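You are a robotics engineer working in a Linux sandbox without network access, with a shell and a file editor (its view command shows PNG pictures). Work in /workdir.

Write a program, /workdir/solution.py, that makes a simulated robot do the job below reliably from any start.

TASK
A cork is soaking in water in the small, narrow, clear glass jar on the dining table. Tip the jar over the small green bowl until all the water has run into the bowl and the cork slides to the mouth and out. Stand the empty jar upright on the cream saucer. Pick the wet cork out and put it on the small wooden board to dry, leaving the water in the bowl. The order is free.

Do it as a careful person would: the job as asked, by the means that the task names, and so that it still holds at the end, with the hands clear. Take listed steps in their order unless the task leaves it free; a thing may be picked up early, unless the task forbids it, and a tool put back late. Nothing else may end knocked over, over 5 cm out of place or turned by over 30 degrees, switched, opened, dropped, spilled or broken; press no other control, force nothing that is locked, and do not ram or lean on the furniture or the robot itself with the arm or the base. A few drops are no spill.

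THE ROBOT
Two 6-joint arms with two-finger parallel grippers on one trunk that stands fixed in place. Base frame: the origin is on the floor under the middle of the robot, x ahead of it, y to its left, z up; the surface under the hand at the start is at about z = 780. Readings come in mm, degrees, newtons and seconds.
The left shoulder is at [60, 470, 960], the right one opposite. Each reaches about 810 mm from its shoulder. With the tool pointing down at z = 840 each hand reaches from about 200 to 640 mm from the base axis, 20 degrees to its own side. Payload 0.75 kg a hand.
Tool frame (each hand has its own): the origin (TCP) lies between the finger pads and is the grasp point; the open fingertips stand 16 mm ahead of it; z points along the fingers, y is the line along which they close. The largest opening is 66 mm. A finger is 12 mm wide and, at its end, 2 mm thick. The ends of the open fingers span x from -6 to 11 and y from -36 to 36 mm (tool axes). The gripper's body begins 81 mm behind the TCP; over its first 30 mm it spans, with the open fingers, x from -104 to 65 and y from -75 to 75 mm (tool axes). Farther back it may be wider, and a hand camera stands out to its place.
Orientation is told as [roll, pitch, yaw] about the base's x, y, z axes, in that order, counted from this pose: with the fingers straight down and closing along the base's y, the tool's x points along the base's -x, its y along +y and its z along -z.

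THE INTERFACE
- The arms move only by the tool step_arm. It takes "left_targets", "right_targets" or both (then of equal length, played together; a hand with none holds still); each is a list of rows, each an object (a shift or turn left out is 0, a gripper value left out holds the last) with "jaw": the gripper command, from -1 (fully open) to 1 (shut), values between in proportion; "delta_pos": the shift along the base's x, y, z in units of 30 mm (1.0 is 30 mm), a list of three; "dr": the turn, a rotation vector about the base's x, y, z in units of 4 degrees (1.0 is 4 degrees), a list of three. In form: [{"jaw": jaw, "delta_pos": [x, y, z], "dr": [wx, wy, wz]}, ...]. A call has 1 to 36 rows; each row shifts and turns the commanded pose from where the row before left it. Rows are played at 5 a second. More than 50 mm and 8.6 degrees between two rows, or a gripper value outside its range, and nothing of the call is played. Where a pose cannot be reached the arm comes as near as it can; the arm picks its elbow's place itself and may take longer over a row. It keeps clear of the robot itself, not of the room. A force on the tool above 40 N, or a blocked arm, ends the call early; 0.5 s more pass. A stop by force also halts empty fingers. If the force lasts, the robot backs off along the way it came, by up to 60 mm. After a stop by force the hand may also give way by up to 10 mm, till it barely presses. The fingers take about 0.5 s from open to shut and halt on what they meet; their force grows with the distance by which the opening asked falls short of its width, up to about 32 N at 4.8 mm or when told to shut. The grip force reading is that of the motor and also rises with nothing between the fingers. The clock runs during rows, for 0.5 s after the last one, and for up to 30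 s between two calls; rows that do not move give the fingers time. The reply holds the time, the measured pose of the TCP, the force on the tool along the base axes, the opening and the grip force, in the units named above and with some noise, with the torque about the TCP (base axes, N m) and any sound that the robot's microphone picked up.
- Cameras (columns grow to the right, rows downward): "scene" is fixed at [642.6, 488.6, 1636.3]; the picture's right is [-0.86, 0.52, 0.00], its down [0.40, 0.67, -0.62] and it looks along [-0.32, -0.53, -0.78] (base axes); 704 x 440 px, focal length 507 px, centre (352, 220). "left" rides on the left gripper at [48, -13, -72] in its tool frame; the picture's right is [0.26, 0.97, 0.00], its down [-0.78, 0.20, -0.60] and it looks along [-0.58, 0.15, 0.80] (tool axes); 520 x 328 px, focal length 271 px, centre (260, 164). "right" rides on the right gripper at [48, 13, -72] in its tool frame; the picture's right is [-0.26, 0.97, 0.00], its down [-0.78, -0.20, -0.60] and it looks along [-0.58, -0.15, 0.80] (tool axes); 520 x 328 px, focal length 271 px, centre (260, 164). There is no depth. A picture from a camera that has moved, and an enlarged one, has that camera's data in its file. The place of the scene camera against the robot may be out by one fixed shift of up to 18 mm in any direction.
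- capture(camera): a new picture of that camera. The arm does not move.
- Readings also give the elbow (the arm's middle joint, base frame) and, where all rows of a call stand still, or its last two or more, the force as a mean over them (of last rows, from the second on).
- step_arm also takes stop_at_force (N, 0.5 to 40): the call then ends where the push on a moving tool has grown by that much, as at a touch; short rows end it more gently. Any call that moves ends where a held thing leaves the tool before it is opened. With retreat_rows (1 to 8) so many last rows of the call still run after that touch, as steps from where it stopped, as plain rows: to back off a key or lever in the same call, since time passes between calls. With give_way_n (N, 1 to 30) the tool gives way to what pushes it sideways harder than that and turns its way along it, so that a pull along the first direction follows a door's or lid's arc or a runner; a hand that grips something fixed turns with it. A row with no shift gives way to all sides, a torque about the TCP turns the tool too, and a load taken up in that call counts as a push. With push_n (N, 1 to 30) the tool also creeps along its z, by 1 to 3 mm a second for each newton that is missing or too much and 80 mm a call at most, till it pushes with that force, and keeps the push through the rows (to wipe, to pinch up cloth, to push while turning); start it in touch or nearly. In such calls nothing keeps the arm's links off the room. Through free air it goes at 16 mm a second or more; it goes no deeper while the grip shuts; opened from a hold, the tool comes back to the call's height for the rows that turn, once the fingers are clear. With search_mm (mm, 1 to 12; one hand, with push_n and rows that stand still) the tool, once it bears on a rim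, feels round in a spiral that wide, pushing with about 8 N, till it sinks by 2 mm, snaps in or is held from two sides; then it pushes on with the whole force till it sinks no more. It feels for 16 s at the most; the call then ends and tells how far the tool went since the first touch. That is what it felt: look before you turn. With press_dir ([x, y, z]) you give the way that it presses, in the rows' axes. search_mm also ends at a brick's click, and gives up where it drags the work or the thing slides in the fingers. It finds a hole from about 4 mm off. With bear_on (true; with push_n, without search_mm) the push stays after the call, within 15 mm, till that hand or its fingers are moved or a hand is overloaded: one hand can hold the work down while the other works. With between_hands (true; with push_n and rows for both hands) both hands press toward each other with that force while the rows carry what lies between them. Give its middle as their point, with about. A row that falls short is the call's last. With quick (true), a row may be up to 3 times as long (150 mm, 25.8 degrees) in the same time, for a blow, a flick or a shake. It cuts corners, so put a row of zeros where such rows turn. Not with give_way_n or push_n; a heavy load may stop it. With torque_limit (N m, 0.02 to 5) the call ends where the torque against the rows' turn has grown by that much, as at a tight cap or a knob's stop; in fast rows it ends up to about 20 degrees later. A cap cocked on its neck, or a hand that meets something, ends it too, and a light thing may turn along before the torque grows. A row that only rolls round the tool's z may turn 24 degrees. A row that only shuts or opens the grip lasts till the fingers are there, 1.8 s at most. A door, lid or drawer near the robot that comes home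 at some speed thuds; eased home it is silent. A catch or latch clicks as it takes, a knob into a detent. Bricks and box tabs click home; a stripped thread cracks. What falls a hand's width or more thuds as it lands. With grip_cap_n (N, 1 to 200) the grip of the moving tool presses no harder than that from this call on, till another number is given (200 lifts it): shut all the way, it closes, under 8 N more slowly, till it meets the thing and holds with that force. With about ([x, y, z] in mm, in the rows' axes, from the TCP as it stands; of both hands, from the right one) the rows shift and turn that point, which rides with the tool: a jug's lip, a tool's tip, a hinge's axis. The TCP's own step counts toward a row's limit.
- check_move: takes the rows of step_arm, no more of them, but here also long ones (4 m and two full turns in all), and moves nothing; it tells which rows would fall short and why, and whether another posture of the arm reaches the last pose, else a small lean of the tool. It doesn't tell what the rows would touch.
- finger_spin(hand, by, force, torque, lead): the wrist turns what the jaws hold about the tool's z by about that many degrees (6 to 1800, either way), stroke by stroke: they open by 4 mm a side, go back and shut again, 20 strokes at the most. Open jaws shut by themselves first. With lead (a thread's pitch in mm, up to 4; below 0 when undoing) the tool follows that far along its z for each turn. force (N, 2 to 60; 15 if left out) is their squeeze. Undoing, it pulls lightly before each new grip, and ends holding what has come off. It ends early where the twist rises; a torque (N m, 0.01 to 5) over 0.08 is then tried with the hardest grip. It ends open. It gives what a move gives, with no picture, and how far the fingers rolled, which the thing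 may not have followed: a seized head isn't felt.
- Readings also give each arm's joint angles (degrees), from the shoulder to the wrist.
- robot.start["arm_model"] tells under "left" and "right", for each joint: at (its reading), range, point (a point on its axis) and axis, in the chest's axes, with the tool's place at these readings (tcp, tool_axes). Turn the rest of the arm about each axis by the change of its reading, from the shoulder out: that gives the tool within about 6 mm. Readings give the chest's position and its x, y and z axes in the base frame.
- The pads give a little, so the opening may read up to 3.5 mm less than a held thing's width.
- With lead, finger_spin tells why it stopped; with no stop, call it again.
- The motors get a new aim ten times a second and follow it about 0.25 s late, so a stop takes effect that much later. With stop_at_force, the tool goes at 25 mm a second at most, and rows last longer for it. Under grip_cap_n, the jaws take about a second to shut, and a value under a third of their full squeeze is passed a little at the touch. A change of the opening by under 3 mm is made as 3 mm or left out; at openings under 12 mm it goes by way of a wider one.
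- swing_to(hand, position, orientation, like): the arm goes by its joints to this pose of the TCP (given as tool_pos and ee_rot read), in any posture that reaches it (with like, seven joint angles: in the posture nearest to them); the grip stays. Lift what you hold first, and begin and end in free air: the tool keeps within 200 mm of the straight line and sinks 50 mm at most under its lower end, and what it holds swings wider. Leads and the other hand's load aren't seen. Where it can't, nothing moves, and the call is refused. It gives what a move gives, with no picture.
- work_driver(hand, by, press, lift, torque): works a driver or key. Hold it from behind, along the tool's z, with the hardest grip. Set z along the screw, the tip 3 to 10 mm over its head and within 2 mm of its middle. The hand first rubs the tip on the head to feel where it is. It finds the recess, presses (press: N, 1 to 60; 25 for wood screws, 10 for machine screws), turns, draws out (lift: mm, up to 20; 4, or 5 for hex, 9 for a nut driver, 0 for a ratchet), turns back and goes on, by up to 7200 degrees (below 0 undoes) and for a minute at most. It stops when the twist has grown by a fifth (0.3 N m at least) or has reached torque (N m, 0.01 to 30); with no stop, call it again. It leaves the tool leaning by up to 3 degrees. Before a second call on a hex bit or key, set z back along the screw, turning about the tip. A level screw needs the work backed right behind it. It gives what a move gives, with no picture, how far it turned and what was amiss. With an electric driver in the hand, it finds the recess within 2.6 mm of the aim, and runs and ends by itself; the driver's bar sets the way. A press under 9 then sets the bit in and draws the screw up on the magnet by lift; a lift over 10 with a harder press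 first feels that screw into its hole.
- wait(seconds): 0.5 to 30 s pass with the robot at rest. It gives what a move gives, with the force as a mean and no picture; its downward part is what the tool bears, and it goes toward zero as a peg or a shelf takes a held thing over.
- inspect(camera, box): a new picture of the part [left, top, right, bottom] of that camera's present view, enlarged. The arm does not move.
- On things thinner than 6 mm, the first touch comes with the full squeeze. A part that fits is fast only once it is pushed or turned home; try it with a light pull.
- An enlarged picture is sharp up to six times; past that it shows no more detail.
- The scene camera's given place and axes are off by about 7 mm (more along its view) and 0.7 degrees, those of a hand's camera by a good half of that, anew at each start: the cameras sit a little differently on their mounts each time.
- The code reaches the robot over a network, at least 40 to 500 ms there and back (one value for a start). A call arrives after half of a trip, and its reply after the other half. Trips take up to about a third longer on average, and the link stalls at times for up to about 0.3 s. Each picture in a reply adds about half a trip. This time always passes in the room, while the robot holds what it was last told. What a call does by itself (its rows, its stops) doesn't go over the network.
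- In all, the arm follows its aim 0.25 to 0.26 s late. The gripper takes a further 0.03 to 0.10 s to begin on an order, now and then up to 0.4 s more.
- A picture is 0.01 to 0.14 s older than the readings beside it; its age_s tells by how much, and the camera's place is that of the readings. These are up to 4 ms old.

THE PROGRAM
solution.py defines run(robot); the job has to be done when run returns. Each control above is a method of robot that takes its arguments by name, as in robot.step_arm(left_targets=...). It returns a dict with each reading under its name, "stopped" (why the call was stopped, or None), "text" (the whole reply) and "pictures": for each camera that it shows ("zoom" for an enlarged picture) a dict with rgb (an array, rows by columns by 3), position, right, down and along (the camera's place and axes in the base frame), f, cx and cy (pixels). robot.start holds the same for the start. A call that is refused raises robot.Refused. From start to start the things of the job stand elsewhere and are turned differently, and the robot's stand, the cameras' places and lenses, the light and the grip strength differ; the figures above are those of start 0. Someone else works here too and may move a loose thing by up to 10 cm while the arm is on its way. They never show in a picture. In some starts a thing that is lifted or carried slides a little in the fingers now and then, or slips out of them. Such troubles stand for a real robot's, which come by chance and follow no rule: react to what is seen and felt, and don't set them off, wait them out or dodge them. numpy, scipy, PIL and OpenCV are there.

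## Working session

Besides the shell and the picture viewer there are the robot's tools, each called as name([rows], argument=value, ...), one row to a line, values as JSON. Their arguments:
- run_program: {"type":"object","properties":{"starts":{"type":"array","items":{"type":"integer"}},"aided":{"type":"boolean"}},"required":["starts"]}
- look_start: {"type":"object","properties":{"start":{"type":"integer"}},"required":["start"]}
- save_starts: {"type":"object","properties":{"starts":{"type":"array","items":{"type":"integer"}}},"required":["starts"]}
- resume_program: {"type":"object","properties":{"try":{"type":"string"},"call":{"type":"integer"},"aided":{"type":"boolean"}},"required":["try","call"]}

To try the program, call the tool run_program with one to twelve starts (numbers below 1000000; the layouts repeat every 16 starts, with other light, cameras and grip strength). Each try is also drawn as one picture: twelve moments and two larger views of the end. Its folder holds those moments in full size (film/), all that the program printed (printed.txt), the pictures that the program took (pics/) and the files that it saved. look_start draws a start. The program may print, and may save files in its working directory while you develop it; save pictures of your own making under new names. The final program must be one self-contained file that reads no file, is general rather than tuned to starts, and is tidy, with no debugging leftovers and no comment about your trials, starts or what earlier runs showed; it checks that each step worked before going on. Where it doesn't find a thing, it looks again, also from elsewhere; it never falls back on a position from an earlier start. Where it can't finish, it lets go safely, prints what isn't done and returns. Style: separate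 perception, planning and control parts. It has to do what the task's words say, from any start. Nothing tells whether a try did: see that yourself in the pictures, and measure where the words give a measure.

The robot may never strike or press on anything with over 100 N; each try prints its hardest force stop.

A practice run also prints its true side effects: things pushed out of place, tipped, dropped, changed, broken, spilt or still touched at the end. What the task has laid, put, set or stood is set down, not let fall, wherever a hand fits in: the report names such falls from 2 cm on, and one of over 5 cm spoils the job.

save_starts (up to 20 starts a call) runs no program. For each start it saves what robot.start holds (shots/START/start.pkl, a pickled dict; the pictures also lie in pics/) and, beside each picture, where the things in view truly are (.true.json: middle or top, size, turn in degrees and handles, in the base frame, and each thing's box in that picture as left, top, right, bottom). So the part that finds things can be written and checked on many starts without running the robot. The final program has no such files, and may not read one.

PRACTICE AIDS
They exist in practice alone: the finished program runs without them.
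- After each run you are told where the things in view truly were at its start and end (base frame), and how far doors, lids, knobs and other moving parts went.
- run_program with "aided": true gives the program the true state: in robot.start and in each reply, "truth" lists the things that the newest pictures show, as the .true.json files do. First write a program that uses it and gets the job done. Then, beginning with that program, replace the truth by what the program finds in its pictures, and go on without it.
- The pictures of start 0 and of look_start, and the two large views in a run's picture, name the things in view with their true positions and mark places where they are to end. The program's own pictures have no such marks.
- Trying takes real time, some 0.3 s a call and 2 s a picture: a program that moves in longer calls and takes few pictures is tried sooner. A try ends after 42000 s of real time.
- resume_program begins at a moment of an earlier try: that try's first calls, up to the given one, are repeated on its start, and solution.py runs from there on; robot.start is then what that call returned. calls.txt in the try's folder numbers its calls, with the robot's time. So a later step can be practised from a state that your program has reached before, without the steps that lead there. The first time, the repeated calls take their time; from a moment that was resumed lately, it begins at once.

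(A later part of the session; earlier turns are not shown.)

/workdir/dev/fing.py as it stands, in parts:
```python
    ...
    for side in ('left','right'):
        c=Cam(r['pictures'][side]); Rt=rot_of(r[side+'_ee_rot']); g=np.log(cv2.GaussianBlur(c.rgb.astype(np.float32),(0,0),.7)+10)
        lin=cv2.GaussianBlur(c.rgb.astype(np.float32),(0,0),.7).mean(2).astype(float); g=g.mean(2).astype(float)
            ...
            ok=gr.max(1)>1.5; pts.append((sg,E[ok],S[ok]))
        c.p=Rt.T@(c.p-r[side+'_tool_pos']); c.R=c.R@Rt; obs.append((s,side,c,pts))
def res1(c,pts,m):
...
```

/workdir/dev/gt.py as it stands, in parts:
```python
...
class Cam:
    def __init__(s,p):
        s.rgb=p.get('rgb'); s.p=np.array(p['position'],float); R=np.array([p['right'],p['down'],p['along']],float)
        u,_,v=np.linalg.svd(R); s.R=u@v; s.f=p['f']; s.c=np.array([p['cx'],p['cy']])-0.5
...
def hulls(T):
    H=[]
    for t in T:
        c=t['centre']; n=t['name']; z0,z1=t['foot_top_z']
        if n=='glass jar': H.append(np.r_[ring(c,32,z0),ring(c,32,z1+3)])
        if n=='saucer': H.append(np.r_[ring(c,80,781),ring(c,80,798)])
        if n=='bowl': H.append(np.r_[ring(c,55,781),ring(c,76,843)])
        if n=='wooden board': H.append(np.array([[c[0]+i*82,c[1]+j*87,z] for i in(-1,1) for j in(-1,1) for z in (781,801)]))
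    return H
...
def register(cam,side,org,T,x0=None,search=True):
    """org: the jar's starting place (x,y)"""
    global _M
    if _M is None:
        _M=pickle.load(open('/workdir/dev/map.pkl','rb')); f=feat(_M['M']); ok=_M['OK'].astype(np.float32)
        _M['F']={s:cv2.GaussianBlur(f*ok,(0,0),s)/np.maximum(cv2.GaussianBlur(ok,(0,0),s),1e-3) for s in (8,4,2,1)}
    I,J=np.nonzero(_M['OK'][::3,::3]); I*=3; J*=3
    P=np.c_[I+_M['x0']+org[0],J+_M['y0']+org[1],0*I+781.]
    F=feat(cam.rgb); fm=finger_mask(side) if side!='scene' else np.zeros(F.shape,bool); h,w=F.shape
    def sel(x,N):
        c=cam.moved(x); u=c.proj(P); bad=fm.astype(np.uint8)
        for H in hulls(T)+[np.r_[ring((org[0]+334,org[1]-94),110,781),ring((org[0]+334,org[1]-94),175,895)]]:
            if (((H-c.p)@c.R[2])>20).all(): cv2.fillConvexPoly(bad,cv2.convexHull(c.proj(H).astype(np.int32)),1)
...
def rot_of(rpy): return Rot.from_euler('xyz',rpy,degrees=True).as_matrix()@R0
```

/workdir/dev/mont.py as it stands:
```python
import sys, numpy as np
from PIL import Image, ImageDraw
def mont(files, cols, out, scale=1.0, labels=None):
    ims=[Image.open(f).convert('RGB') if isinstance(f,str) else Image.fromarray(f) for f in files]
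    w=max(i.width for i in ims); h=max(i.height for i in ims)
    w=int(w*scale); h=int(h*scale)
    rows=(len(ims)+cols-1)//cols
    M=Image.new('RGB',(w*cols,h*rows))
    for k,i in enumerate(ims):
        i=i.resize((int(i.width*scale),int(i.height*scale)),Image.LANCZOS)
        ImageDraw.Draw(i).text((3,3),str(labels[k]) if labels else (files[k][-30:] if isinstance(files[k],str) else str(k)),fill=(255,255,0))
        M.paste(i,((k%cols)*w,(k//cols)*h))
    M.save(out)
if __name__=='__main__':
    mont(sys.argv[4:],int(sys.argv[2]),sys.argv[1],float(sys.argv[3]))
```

```bash
cd /workdir; mkdir -p src; cat > src/a_head.py <<'E'
"""Empty a jar of water and a cork into a bowl, stand the jar on a saucer, put the cork on a board.

Lengths are in mm and angles in degrees, in the base frame unless said otherwise.
The arms' readings are off by several mm and degrees, differently in each posture, so every
grasp and set-down is steered by the hand's own camera from close to its final posture.
"""
from dataclasses import dataclass, replace

import cv2
import numpy as np
from scipy.optimize import least_squares
from scipy.spatial.transform import Rotation

TABLE_Z = 781.0
JAR_RADIUS, JAR_HEIGHT = 26.0, 95.0
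BOWL_RADIUS, BOWL_HEIGHT, BOWL_FLOOR = 70.0, 61.0, 5.0
SAUCER_RADIUS, SAUCER_HEIGHT, SAUCER_FLOOR = 75.0, 17.0, 5.0
BOARD_SIDES, BOARD_HEIGHT = (160.0, 150.0), 20.0
CORK_RADIUS, CORK_LENGTH = 11.5, 40.0
FULL_OPENING = 66.0


class Trouble(Exception):
    """A step could not be done."""


# ======================================================================== geometry

UP = np.array([0.0, 0.0, 1.0])
FINGERS_DOWN = np.diag([-1.0, 1.0, -1.0])


def turn(axes, angles):
    return Rotation.from_euler(axes, angles, degrees=True).as_matrix()


def turn_by(vector):
    return Rotation.from_rotvec(vector, degrees=True).as_matrix()


def turn_between(first, second):
    """The rotation vector that takes one orientation to the other."""
    return Rotation.from_matrix(second @ first.T).as_rotvec(degrees=True)


def tool_axes(heading, dip, roll=0.0):
    """Fingers toward the heading and dipped below level, rolled about their own axis."""
    return turn("ZY", [heading, dip - 90]) @ FINGERS_DOWN @ turn("z", roll)


def heading_of(vector):
    return np.degrees(np.arctan2(vector[1], vector[0]))


def level(heading):
    return np.array([np.cos(np.radians(heading)), np.sin(np.radians(heading)), 0.0])


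def apart(first, second):
    """Distance as seen from above."""
    return np.linalg.norm(np.asarray(first)[..., :2] - np.asarray(second)[..., :2], axis=-1)


def at_height(point, z):
    return np.array([point[0], point[1], z], float)


def rings(profile, count=48):
    """Points on a solid of revolution, from its (radius, height) pairs."""
    angle = np.linspace(0, 2 * np.pi, count, endpoint=False)
    return np.vstack([np.c_[r * np.cos(angle), r * np.sin(angle), np.full(count, z)] for r, z in profile])


def lattice(xs, ys, zs):
    return np.array([[x, y, z] for x in xs for y in ys for z in zs], float)


def ramp(value, low, high):
    return np.clip((value - low) / (high - low), 0, 1)


E
cat > src/b_see.py <<'E'
# ======================================================================== perception

@dataclass
class View:
    """A picture with its camera. A hand camera's view may lean about the pivot, the TCP."""
    rgb: np.ndarray
    position: np.ndarray
    axes: np.ndarray
    focal: float
    centre: np.ndarray
    free: np.ndarray
    pivot: np.ndarray = None

    @staticmethod
    def of(picture):
        rgb = np.asarray(picture["rgb"], np.float32)
        u, _, v = np.linalg.svd(np.array([picture["right"], picture["down"], picture["along"]], float))
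        return View(rgb, np.array(picture["position"], float), u @ v, picture["f"],
                    np.array([picture["cx"], picture["cy"]]) - 0.5, np.ones(rgb.shape[:2], bool))

    def depth(self, points):
        return (points - self.position) @ self.axes[2]

    def project(self, points):
        local = (points - self.position) @ self.axes.T
        return local[..., :2] / np.maximum(local[..., 2:], 1.0) * self.focal + self.centre

    def scale(self, point):
        """Pixels for each mm at that point."""
        return self.focal / max(self.depth(point), 30.0)

    def leaned(self, lean):
        if self.pivot is None:
            return self
        rotation = turn_by([lean[0], lean[1], 0.0])
        return replace(self, position=self.pivot + rotation @ (self.position - self.pivot),
                       axes=self.axes @ rotation.T)

    def shows(self, pixels):
        height, width = self.free.shape
        inside = ((pixels > 2) & (pixels < [width - 3, height - 3])).all(-1)
        return inside & lookup(self.free, pixels)

    def cover(self, points):
        """The mask of the pixels within the convex outline of the points."""
        mask = np.zeros(self.free.shape, np.uint8)
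        pixels = np.clip(self.project(points), -1e4, 1e4).round().astype(np.int32)
        return cv2.fillConvexPoly(mask, cv2.convexHull(pixels), 1) > 0


def lookup(image, pixels):
    index = np.clip(pixels + 0.5, 0, [image.shape[1] - 1, image.shape[0] - 1]).astype(np.int32)
    return image[index[..., 1], index[..., 0]]


def interpolate(image, pixels):
    return cv2.remap(image, pixels.astype(np.float32), None, cv2.INTER_LINEAR, borderMode=cv2.BORDER_REPLICATE)


def blurred(image, sigma):
    return cv2.GaussianBlur(image, (0, 0), sigma)


def tints(view):
    """Log ratios of red and of blue to green, which hardly depend on the lighting."""
    log = np.log(blurred(view.rgb, 0.8) + 4)
    return log[..., 0] - log[..., 1], log[..., 2] - log[..., 1]


# Each field is high on its thing and falls by about 1 or more across the thing's outline.

def green_field(view, near):
    red, blue = tints(view)
    return ramp(-blue, 0.45, 0.75) * ramp(-red, -0.2, -0.05)


def cream_field(view, near):
    return np.log(blurred(view.rgb[..., 2], 0.7) + 10) / 0.4


def plank_field(view, near):
    red, _ = tints(view)
    return ramp(red, 0.19, 0.29) * (1 - ramp(red, 0.45, 0.56))


def cork_field(view, near):
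    red, blue = tints(view)
    return ramp(red, 0.1, 0.34) * ramp(-blue, 0.1, 0.35)


def dark_field(view, near):
    return -np.log(blurred(view.rgb.mean(2), 0.7) + 10) / 0.5


def glass_field(view, near):
    """Dimming, in the mix of colours that best cancels the cloth's pattern around the place."""
    rgb = blurred(view.rgb, 0.8)
    around = view.cover(near + rings([(110, 0)], 12)) & view.free
    if around.sum() < 200:
        around = view.free
    slopes = np.vstack([cv2.Sobel(rgb, -1, dx, 1 - dx)[around][::3] for dx in (0, 1)]).astype(float)
    colour = np.median(rgb[around][::3], axis=0)
    weight = np.ones(len(slopes))
    for _ in range(3):
        mix = np.linalg.solve((slopes * weight[:, None]).T @ slopes + np.eye(3), colour)
        mix /= mix @ colour
        left_over = np.abs(slopes @ mix)
        weight = 1 / (1 + (left_over / (3 * np.median(left_over) + 1e-9)) ** 2)
    return -np.log(np.maximum(rgb @ mix.astype(np.float32), 0.15)) / 0.1


@dataclass(frozen=True, eq=False)
class Shape:
    """A convex model about its foot. The margin is the width (mm) compared across its outline."""
    name: str
    points: np.ndarray
    field: object
    margin: float
    least_score: float
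    yaws: tuple = (0.0,)


JAR = Shape("jar", rings([(JAR_RADIUS - 1, 0), (JAR_RADIUS, 3), (JAR_RADIUS, JAR_HEIGHT)]), glass_field, 1.5, 0.5)
BOWL = Shape("bowl", rings([(BOWL_RADIUS, BOWL_HEIGHT - 1), (68, 45), (59, 25), (43, 8), (30, 0)]) * [1, 0.95, 1],
             green_field, 5.0, 0.45, (0.0, 60.0, 120.0))
SAUCER = Shape("saucer", rings([(SAUCER_RADIUS, SAUCER_HEIGHT - 1), (45, 0)]), cream_field, 5.0, 0.55)
BOARD = Shape("board", lattice([-0.5, 0.5], [-0.5, 0.5], [0.1, 0.9]) * [*BOARD_SIDES, BOARD_HEIGHT],
              plank_field, 8.0, 0.45, tuple(np.arange(0.0, 180.0, 10.0)))
CORK_BODY = rings([(CORK_RADIUS, -CORK_LENGTH / 2), (CORK_RADIUS, CORK_LENGTH / 2)], 24)
LYING_CORK = Shape("cork", CORK_BODY[:, ::-1] + CORK_RADIUS * UP, cork_field, 2.5, 0.5,
                   tuple(np.arange(0.0, 180.0, 15.0)))
STANDING_CORK = Shape("cork", CORK_BODY + CORK_LENGTH / 2 * UP, cork_field, 2.5, 0.5)


@dataclass
class Sighting:
    """Where a thing's foot is, how well its outline matched, and how the view had to lean."""
    shape: Shape
    place: np.ndarray
    yaw: float
    score: float
    lean: np.ndarray

    def points(self):
        return self.shape.points @ turn("z", self.yaw).T + self.place


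def outline(view, points, count):
    """Evenly spread points on the outline of a convex body, with their outward image normals."""
    pixels = view.project(points)
    hull = cv2.convexHull(pixels.astype(np.float32), returnPoints=False)[:, 0]
    after = np.roll(hull, -1)
    edges = pixels[after] - pixels[hull]
    lengths = np.linalg.norm(edges, axis=1) + 1e-9
    ends = np.cumsum(lengths)
    along = (np.arange(count) + 0.5) / count * ends[-1]
    edge = np.searchsorted(ends, along)
    share = ((ends[edge] - along) / lengths[edge])[:, None]
    normals = edges[edge][:, ::-1] * [1, -1] / lengths[edge][:, None]
    return points[hull[edge]] * share + points[after[edge]] * (1 - share), normals


def match(view, field, pixels, normals, margin):
    """The mean drop of the field across the visible part of an outline, from -1 to 1."""
    inner, outer = pixels - margin * normals, pixels + margin * normals
    seen = view.shows(pixels)
    drop = np.clip(lookup(field, inner) - lookup(field, outer), -1, 1)
    return (drop * seen).sum(-1) / np.maximum(seen.sum(-1), 0.55 * seen.shape[-1])


def search(view, shape, field, near, radius, lean):
    """The best matching place and yaw on a grid around a place."""
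    view = view.leaned(lean)
    step = max(shape.margin, 0.7 / view.scale(near))
    cell = np.arange(-5.5, 6) * step
    offsets = lattice(cell, cell, [0])
    cells = np.arange(-np.ceil(radius / step / 12), np.ceil(radius / step / 12) + 1) * 12 * step
    margin = max(1.5, shape.margin * view.scale(near))
    field = blurred(field, margin / 3)
    best = Sighting(shape, near, 0.0, -1.0, lean)
    for yaw in shape.yaws:
        body = shape.points @ turn("z", yaw).T
        for middle in near + lattice(cells, cells, [0]):
            within = apart(middle + offsets, near) <= radius
            if not within.any() or view.depth(middle + body).min() < 20:
                continue
            points, normals = outline(view, middle + body, 48)
            scores = match(view, field, view.project(points + offsets[within, None]), normals, margin)
            if scores.max() > best.score:
                best = Sighting(shape, middle + offsets[within][scores.argmax()], yaw, scores.max(), lean)
    return best


def edges_near(view, field, pixels, normals, reach):
    """Along each normal, the steepest drop of the field: its pixel, and a weight from 0 to 1."""
    steps = np.linspace(-reach, reach, 2 * int(2 * reach) + 1)
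    profiles = interpolate(field, pixels[:, None] + steps[:, None] * normals[:, None])
    drops = -np.gradient(cv2.GaussianBlur(profiles, (9, 1), 1.5), steps, axis=1)
    pick = (np.minimum(drops, 1.0) * (1 - 0.5 * (steps / reach) ** 2) + 0.01 * drops).argmax(1)
    found = pixels + steps[pick, None] * normals
    return found, ramp(drops[np.arange(len(pick)), pick], 0.02, 0.2) * view.shows(found) * view.shows(pixels)


def refine(view, field, guess, height_doubt, lean_doubt):
    """Fit place, yaw and the view's lean to the edges along the outline."""
    shape = guess.shape
    start = np.r_[guess.place, guess.yaw, guess.lean]
    doubt = np.array([30, 30, height_doubt, 40, lean_doubt, lean_doubt])
    margin = max(1.5, shape.margin * view.scale(guess.place))
    state = start
    for reach in (2 * margin + 3, margin + 2, margin / 2 + 2, 2.5):
        leaned, rotation = view.leaned(state[4:]), turn("z", state[3])
        points, normals = outline(leaned, shape.points @ rotation.T + state[:3], 120)
        found, weight = edges_near(view, field, leaned.project(points), normals, reach)
        body = (points - state[:3]) @ rotation

        def misfit(x):
            pixels = view.leaned(x[4:]).project(body @ turn("z", x[3]).T + x[:3])
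            miss = ((pixels - found) * normals).sum(1) / (reach / 3)
            return np.r_[weight * miss / np.sqrt(1 + miss ** 2) * 0.8, (x - start) / doubt]

        state = least_squares(misfit, state, x_scale=doubt, max_nfev=12).x
    fitted = Sighting(shape, state[:3], state[3], 0.0, state[4:])
    leaned = view.leaned(fitted.lean)
    points, normals = outline(leaned, fitted.points(), 120)
    fitted.score = match(view, field, leaned.project(points), normals, margin)
    return fitted


def find(view, shape, near, radius, lean=(0.0, 0.0), height_doubt=8.0, lean_doubt=2.5):
    """The best sighting of the shape within the radius, whatever its score."""
    field = shape.field(view, near).astype(np.float32)
    guess = search(view, shape, field, near, radius, np.asarray(lean, float))
    return refine(view, field, guess, height_doubt, lean_doubt) if guess.score > 0 else guess


# One finger's visible edge in tool axes, y counted from its pad: back, tip, tip, back.
FINGER_EDGE = np.array([[25.1, 28.8, -57.0], [11.3, -0.2, 11.9], [1.4, -0.4, 11.2], [-23.2, 6.4, -57.0]])


def finger_edges(opening):
    edge = FINGER_EDGE + [0, opening / 2, 0]
    return [edge * [1, side, 1] for side in (-1, 1)]


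def without_fingers(view, axes, opening):
    """The mask of the pixels that the fingers do not hide."""
    hidden = np.zeros(view.free.shape, np.uint8)
    for edge in finger_edges(opening):
        far_corner = np.array([edge[3, 0], 3 * edge[0, 1], edge[3, 2]])
        hidden |= view.cover(np.vstack([edge, far_corner]) @ axes.T + view.pivot)
    return cv2.dilate(hidden, np.ones((13, 13), np.uint8)) == 0


def mount_shift(view, axes, opening):
    """How far the camera truly sits from its given place (tool axes), and how well the fingertips matched."""
    points, tangents = [], []
    for side, edge in zip((1, -1), finger_edges(opening)):
        for start, end, first, last in ((1, 0, 0.02, 0.3), (1, 2, 0.15, 0.85), (2, 3, 0.02, 0.3)):
            points.append(edge[start] + np.linspace(first, last, 14)[:, None] * (edge[end] - edge[start]))
            tangents.append(np.tile((edge[end] - edge[start]) * side * np.sign(end - start), (14, 1)))
    points = np.vstack(points) @ axes.T + view.pivot
    tangents = view.project(points + 0.01 * np.vstack(tangents) @ axes.T) - view.project(points)
    normals = tangents[:, ::-1] * [1, -1] / np.linalg.norm(tangents, axis=1)[:, None]
    field = dark_field(view, None).astype(np.float32)
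    across = np.arange(-8.0, 8.1, 1.0)
    shifts = lattice(across, across, np.arange(-21.0, 21.1, 1.5)) @ view.axes
    shift = shifts[match(view, blurred(field, 1.0), view.project(points - shifts[:, None]), normals, 3.0).argmax()]
    for reach in (5.0, 3.0):
        found, weight = edges_near(view, -blurred(view.rgb.mean(2), 0.7) / 30, view.project(points - shift),
                                   normals, reach)
        shift = least_squares(lambda x: weight * ((view.project(points - x) - found) * normals).sum(1),
                              shift, loss="cauchy").x
    return axes.T @ shift, match(view, field, view.project(points - shift), normals, 3.0)


E
cat > dev/common.py <<'E'
import sys,pickle,json,time,glob,os; sys.path.insert(0,'/workdir/dev')
import gt
from mont import mont
import types
S=types.ModuleType('S'); sys.modules['S']=S
exec(compile(''.join(open(f).read() for f in sorted(glob.glob('/workdir/src/*.py'))),'S.py','exec'),S.__dict__)
from S import *
np.set_printoptions(suppress=True,linewidth=220,precision=1)
NAMES={'jar':'glass jar','bowl':'bowl','saucer':'saucer','board':'wooden board','cork':'cork'}
def hand_view(pic,start,side,opening=66,shift=None):
    v0=View.of(start['pictures'][side]); A0=gt.rot_of(start[side+'_ee_rot']); v=View.of(pic)
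    M=v.axes.T@v0.axes; axes=M@A0; v.pivot=v.position+M@(start[side+'_tool_pos']-v0.position); sc=None
    if shift is None: shift,sc=mount_shift(v,axes,opening)
    v.position=v.position+axes@shift; v.free=without_fingers(v,axes,opening)
    return v,axes,shift,sc
def draw(v,sights,k=1):
    im=v.rgb.astype(np.uint8).copy(); im[~v.free]=im[~v.free]//2+np.array([0,0,60],np.uint8)
    if k!=1: im=cv2.resize(im,None,fx=k,fy=k,interpolation=cv2.INTER_CUBIC)
    for s in sights:
        l=v.leaned(s.lean); u=(l.project(outline(l,s.points(),40)[0])+.5)*k-.5
        for p in u: cv2.circle(im,tuple(np.clip(p*8,-1e5,1e5).astype(int)),6,(255,0,255) if s.score>=s.shape.least_score else (0,255,255),-1,cv2.LINE_AA,3)
        cv2.putText(im,'%s %.2f'%(s.shape.name,s.score),tuple(np.clip(u.min(0),10,1500).astype(int)),0,.4,(255,255,255))
    return im
E
cat > dev/t_start.py <<'E'
from common import *
ims=[]
for s in range(16):
    r=pickle.load(open(f'/workdir/shots/{s}/start.pkl','rb')); TT=json.load(open(f'/workdir/shots/{s}/pics/000_scene.true.json'))['things']; T={t['name']:np.array(t['centre']) for t in TT}
    cam=sys.argv[1]
    v=View.of(r['pictures']['scene']) if cam=='scene' else hand_view(r['pictures'][cam],r,cam)[0]
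    out='%2d'%s; L=[]
    for sh in (BOWL,SAUCER,BOARD,JAR):
        t=time.process_time(); f=find(v,sh,np.array([450.,0,781]),300 if sh is JAR else 480); L.append(f)
        out+=' | %s %.2f %s %.2fs'%(sh.name,f.score,f.place-at_height(T[NAMES[sh.name]],781),time.process_time()-t)
    print(out); ims.append(draw(v,L))
mont(ims,4,'/workdir/dev/m0.png',.6 if cam=='scene' else .8)
E
python3 dev/t_start.py left; python3 dev/t_start.py scene
```

```text
 0 | bowl 0.58 [-21.5  -5.8   2.3] 0.58s | saucer 1.00 [-3.5 -8.4  3.8] 0.21s | board 0.39 [309.1 203.7   0. ] 1.31s | jar 0.76 [ -5.  -13.1   1.2] 0.80s
 1 | bowl 0.40 [-23.6 -12.3   1.4] 0.83s | saucer 1.00 [-9.5 -2.3  3.6] 0.29s | board 0.44 [308.3 233.3  -1.2] 1.86s | jar 0.86 [-16.5  -2.9   2.4] 1.15s
 2 | bowl 0.50 [-5.4 -6.3 -3.5] 0.84s | saucer 1.00 [ 0.2 -1.1  1. ] 0.29s | board 0.41 [297.7 223.6   0. ] 1.84s | jar 0.86 [-3.4 -4.1  4.9] 1.14s
 3 | bowl 0.44 [22.7 -4.2 -0.4] 0.80s | saucer 1.00 [-6.2  6.5  2.7] 0.28s | board 0.36 [320.2 246.9  -0. ] 1.83s | jar 0.51 [274.2 -43.7  -0.4] 1.16s
 4 | bowl 0.65 [ 7.1 13.2  0.8] 0.60s | saucer 1.00 [2.2 6.4 8.3] 0.24s | board 0.42 [328.6 231.6   0. ] 1.38s | jar 0.74 [ 8.1  4.6 -5.2] 1.03s
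 5 | bowl 0.55 [-8.5  0.1 -0.6] 0.68s | saucer 1.00 [-5.8  2.7  3.2] 0.28s | board 0.38 [270.3 228.8   0.4] 1.64s | jar 0.87 [-11.8   0.3   2.6] 1.15s
 6 | bowl 0.62 [17.5 20.6 -1.2] 0.86s | saucer 1.00 [-4.8 15.7  4.1] 0.31s | board 0.31 [339.3 213.3   0.3] 1.99s | jar 0.65 [303.5 -44.3  -2.4] 1.22s
 7 | bowl 0.69 [ 8.8 36.  -1.6] 0.90s | saucer 1.00 [-2.3 30.3  0.2] 0.29s | board 0.29 [320.2 314.7  -0.2] 1.50s | jar 0.72 [-5.2 22.7 -2.5] 0.82s
 8 | bowl 0.14 [30.9  6.9 -0.1] 0.58s | saucer 1.00 [-8.4 10.8  5.7] 0.21s | board 0.34 [363.  171.   -0.3] 1.45s | jar 0.75 [5.8 8.  4.1] 0.88s
 9 | bowl 0.02 [-167.4   -3.1   -0. ] 0.69s | saucer 1.00 [-5.2  0.1  4.2] 0.25s | board 0.32 [399.4 264.5   0. ] 1.48s | jar 0.78 [-5.4  7.  -2. ] 0.78s
10 | bowl 0.73 [-26.7  -2.9   2.9] 0.56s | saucer 1.00 [-3.1 -3.9 -1.1] 0.19s | board 0.46 [453.9 176.9   0.2] 1.31s | jar 0.50 [247.3 -45.8   0.1] 0.79s
11 | bowl 0.00 [ 12.5 -20.5   0. ] 0.64s | saucer 1.00 [-5.1 -9.   5.5] 0.24s | board 0.35 [349.5 192.5   0.1] 1.90s | jar 0.84 [ -4.1 -14.6   6.7] 1.13s
12 | bowl 0.01 [ -65.9 -128.1    0.1] 0.84s | saucer 1.00 [-11.1   3.7   4.3] 0.29s | board 0.36 [336.3 261.1   0.4] 1.55s | jar 0.90 [-50.4 265.   -0.1] 0.81s
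13 | bowl 0.34 [17.   5.8 -0.4] 0.64s | saucer 1.00 [ 2.3 10.6  4.7] 0.23s | board 0.37 [351.5 231.9  -0.2] 1.80s | jar 0.84 [13.5  0.1  6.1] 1.38s
14 | bowl 0.41 [ 18.8 -12.4   3.1] 0.90s | saucer 1.00 [-5.4 -5.7  4.5] 0.33s | board 0.52 [438.7 220.1  -0.5] 2.02s | jar 0.92 [ 7.4 -8.8  1.5] 1.22s
15 | bowl 0.35 [0.7 4.  0.7] 0.91s | saucer 1.00 [-9.3  7.1  6.1] 0.32s | board 0.31 [337.9 255.5   0.8] 1.99s | jar 0.60 [-95.8 261.3   2.9] 1.23s
 0 | bowl 0.69 [ 7.6 25.3 -4.4] 0.92s | saucer 1.00 [ 5.9 22.8 -6.4] 0.33s | board 0.84 [  6.4  20.9 -19.1] 1.99s | jar 0.89 [ 7.6 27.1  0.6] 1.20s
 1 | bowl 0.67 [-17.7  -5.   -3.3] 0.88s | saucer 0.85 [-27.9 -21.2   2.9] 0.31s | board 0.84 [-12.2   3.  -13. ] 1.95s | jar 0.82 [261.6  27.4  -0.9] 0.68s
 2 | bowl 0.77 [-10.5   4.3  -7. ] 0.90s | saucer 1.00 [ 2.4 -5.3  6.4] 0.31s | board 0.51 [-7.6 -0.8 -4.3] 1.92s | jar 0.66 [-5.5  2.1 -0.3] 0.94s
 3 | bowl 0.85 [ 6.3 20.  -5.9] 0.63s | saucer 1.00 [2.4 9.6 0.3] 0.19s | board 0.80 [ 8.1 18.4 -9.7] 1.30s | jar 0.53 [ 5.3 16.6 -2.7] 0.79s
 4 | bowl 0.85 [-2.3  4.4 -4.5] 0.58s | saucer 0.99 [ -8.  -12.    8.1] 0.21s | board 0.49 [ -4.8   7.3 -11. ] 1.32s | jar 0.72 [293.9  37.8   1.3] 0.72s
 5 | bowl 0.70 [-10.9 -25.8   7. ] 0.61s | saucer 1.00 [ -7.7 -25.2   5.7] 0.29s | board 0.90 [-14.8 -30.7   0.9] 1.65s | jar 0.92 [-11.  -27.4  -1.7] 0.79s
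 6 | bowl 0.79 [14.2 21.1  3.4] 0.55s | saucer 1.00 [11.2 23.   6.9] 0.19s | board 0.79 [16.2 15.6 -5.5] 1.30s | jar 0.87 [12.8 22.   2.1] 0.80s
 7 | bowl 0.91 [-11.2  23.9  -9.8] 0.57s | saucer 0.99 [-15.2   5.8   1.8] 0.19s | board 0.73 [-11.2  18.1  -9.9] 1.28s | jar 0.50 [-170.7  182.     2.1] 0.82s
 8 | bowl 0.74 [ 8.1 -6.5  9.4] 0.57s | saucer 1.00 [ 6.7 -8.2  4.2] 0.20s | board 0.83 [  8.4 -11.7  -0.8] 1.38s | jar 0.81 [-210.1  -87.7   -0.1] 0.78s
 9 | bowl 0.52 [-5.4 14.8 -4.2] 0.56s | saucer 1.00 [13.8 10.5  3.9] 0.19s | board 0.67 [-3.9 13.8 -4.9] 1.21s | jar 0.60 [ 307.7 -137.     3.8] 0.80s
10 | bowl 0.67 [-10.2  -2.1  -3.1] 0.92s | saucer 1.00 [ -5.  -11.1   1.5] 0.31s | board 0.90 [-11.4  -1.1  -9.2] 1.26s | jar 0.79 [-6.9 -4.6  1. ] 0.77s
11 | bowl 0.82 [ 3.3 27.1 -2.1] 0.56s | saucer 1.00 [ 3.  22.7 -1.8] 0.27s | board 0.65 [ 6.  31.2 -5.7] 1.30s | jar 0.81 [10.8  2.5  7.1] 0.47s
12 | bowl 0.69 [-7.   2.9  2.7] 0.57s | saucer 1.00 [-3.5  5.5  5. ] 0.19s | board 0.84 [-9.2 -3.  -9.8] 1.23s | jar 0.86 [-6.1  2.6 -1.7] 0.78s
13 | bowl 0.67 [-11.9  17.6  -2.4] 0.56s | saucer 1.00 [-13.  18.   1.] 0.19s | board 0.88 [-16.2  19.  -15.1] 1.26s | jar 0.77 [-14.3  19.6  -2.6] 0.84s
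14 | bowl 0.46 [ 0.1 -5.2 -2.6] 0.77s | saucer 1.00 [  4.  -20.3  -1. ] 0.19s | board 0.83 [ -7.6   6.3 -14.8] 1.23s | jar 0.63 [221.9 -93.2  -0.9] 0.43s
15 | bowl 0.37 [14.7 56.  -1.1] 0.55s | saucer 0.97 [21.2 44.4  8.9] 0.19s | board 0.41 [15.5 64.5 -7. ] 1.26s | jar 0.68 [28.3  3.1  0.3] 0.42s
```

```bash
cd /workdir && ls -la . src dev runs && cat src/a_head.py
```

```text
.:
total 196
drwxr-xr-x  8 agent agent   4096 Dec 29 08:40 .
drwxr-xr-x 22 root  root    4096 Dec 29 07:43 ..
drwxr-xr-x  2 agent agent   4096 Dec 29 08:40 dev
drwxr-xr-x  2 agent agent   4096 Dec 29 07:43 pics
drwxr-xr-x  4 agent agent   4096 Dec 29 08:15 runs
drwxr-xr-x 18 agent agent   4096 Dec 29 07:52 shots
-rw-r--r--  1 agent agent 167595 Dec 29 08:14 solution.py
drwxr-xr-x  2 agent agent   4096 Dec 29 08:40 src
drwxr-xr-x  3 agent agent   4096 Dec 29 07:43 start0

dev:
total 14544
drwxr-xr-x 2 agent agent    4096 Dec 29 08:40 .
drwxr-xr-x 8 agent agent    4096 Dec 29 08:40 ..
-rw-r--r-- 1 agent agent    1658 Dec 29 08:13 an1.py
-rw-r--r-- 1 agent agent    1940 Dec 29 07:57 base.py
-rw-r--r-- 1 agent agent 5565612 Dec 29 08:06 big13.pkl
-rw-r--r-- 1 agent agent    1525 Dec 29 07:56 camerr.py
-rw-r--r-- 1 agent agent    1306 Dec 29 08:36 col.py
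-rw-r--r-- 1 agent agent    1440 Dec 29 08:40 common.py
-rw-r--r-- 1 agent agent    1534 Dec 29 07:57 ex1.py
-rw-r--r-- 1 agent agent    5154 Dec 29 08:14 ex2.py
-rw-r--r-- 1 agent agent    2876 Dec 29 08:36 fing.py
-rw-r--r-- 1 agent agent    1177 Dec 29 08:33 flat.py
-rw-r--r-- 1 agent agent    4047 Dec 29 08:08 gt.py
-rw-r--r-- 1 agent agent    3270 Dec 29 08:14 kin.py
-rw-r--r-- 1 agent agent 3251962 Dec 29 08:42 m0.png
-rw-r--r-- 1 agent agent 2279287 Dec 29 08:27 m1.png
-rw-r--r-- 1 agent agent 1631955 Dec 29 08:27 m2.png
-rw-r--r-- 1 agent agent 1917845 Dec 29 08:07 map.pkl
-rw-r--r-- 1 agent agent  155158 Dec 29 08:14 mapembed.py
-rw-r--r-- 1 agent agent     674 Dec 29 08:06 mkmap.py
-rw-r--r-- 1 agent agent    2249 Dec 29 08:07 mkmap2.py
-rw-r--r-- 1 agent agent     781 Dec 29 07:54 mont.py
-rw-r--r-- 1 agent agent     664 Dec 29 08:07 reg0.py
-rw-r--r-- 1 agent agent     803 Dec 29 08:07 reg1.py
-rw-r--r-- 1 agent agent     737 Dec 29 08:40 t_start.py

runs:
total 16
drwxr-xr-x 4 agent agent 4096 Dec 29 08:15 .
drwxr-xr-x 8 agent agent 4096 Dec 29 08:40 ..
drwxr-xr-x 4 agent agent 4096 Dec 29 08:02 002_start13
drwxr-xr-x 4 agent agent 4096 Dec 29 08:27 003_start0

src:
total 28
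drwxr-xr-x 2 agent agent  4096 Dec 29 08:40 .
drwxr-xr-x 8 agent agent  4096 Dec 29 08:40 ..
-rw-r--r-- 1 agent agent  2494 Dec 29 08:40 a_head.py
-rw-r--r-- 1 agent agent 12291 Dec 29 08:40 b_see.py
"""Empty a jar of water and a cork into a bowl, stand the jar on a saucer, put the cork on a board.

Lengths are in mm and angles in degrees, in the base frame unless said otherwise.
The arms' readings are off by several mm and degrees, differently in each posture, so every
grasp and set-down is steered by the hand's own camera from close to its final posture.
"""
from dataclasses import dataclass, replace

import cv2
import numpy as np
from scipy.optimize import least_squares
from scipy.spatial.transform import Rotation

TABLE_Z = 781.0
JAR_RADIUS, JAR_HEIGHT = 26.0, 95.0
BOWL_RADIUS, BOWL_HEIGHT, BOWL_FLOOR = 70.0, 61.0, 5.0
SAUCER_RADIUS, SAUCER_HEIGHT, SAUCER_FLOOR = 75.0, 17.0, 5.0
BOARD_SIDES, BOARD_HEIGHT = (160.0, 150.0), 20.0
CORK_RADIUS, CORK_LENGTH = 11.5, 40.0
FULL_OPENING = 66.0


class Trouble(Exception):
    """A step could not be done."""


# ======================================================================== geometry

UP = np.array([0.0, 0.0, 1.0])
FINGERS_DOWN = np.diag([-1.0, 1.0, -1.0])


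def turn(axes, angles):
    return Rotation.from_euler(axes, angles, degrees=True).as_matrix()


def turn_by(vector):
    return Rotation.from_rotvec(vector, degrees=True).as_matrix()


def turn_between(first, second):
    """The rotation vector that takes one orientation to the other."""
    return Rotation.from_matrix(second @ first.T).as_rotvec(degrees=True)


def tool_axes(heading, dip, roll=0.0):
    """Fingers toward the heading and dipped below level, rolled about their own axis."""
    return turn("ZY", [heading, dip - 90]) @ FINGERS_DOWN @ turn("z", roll)


def heading_of(vector):
    return np.degrees(np.arctan2(vector[1], vector[0]))


def level(heading):
    return np.array([np.cos(np.radians(heading)), np.sin(np.radians(heading)), 0.0])


def apart(first, second):
    """Distance as seen from above."""
    return np.linalg.norm(np.asarray(first)[..., :2] - np.asarray(second)[..., :2], axis=-1)


def at_height(point, z):
    return np.array([point[0], point[1], z], float)


def rings(profile, count=48):
    """Points on a solid of revolution, from its (radius, height) pairs."""
    angle = np.linspace(0, 2 * np.pi, count, endpoint=False)
    return np.vstack([np.c_[r * np.cos(angle), r * np.sin(angle), np.full(count, z)] for r, z in profile])


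def lattice(xs, ys, zs):
    return np.array([[x, y, z] for x in xs for y in ys for z in zs], float)


def ramp(value, low, high):
    return np.clip((value - low) / (high - low), 0, 1)
```

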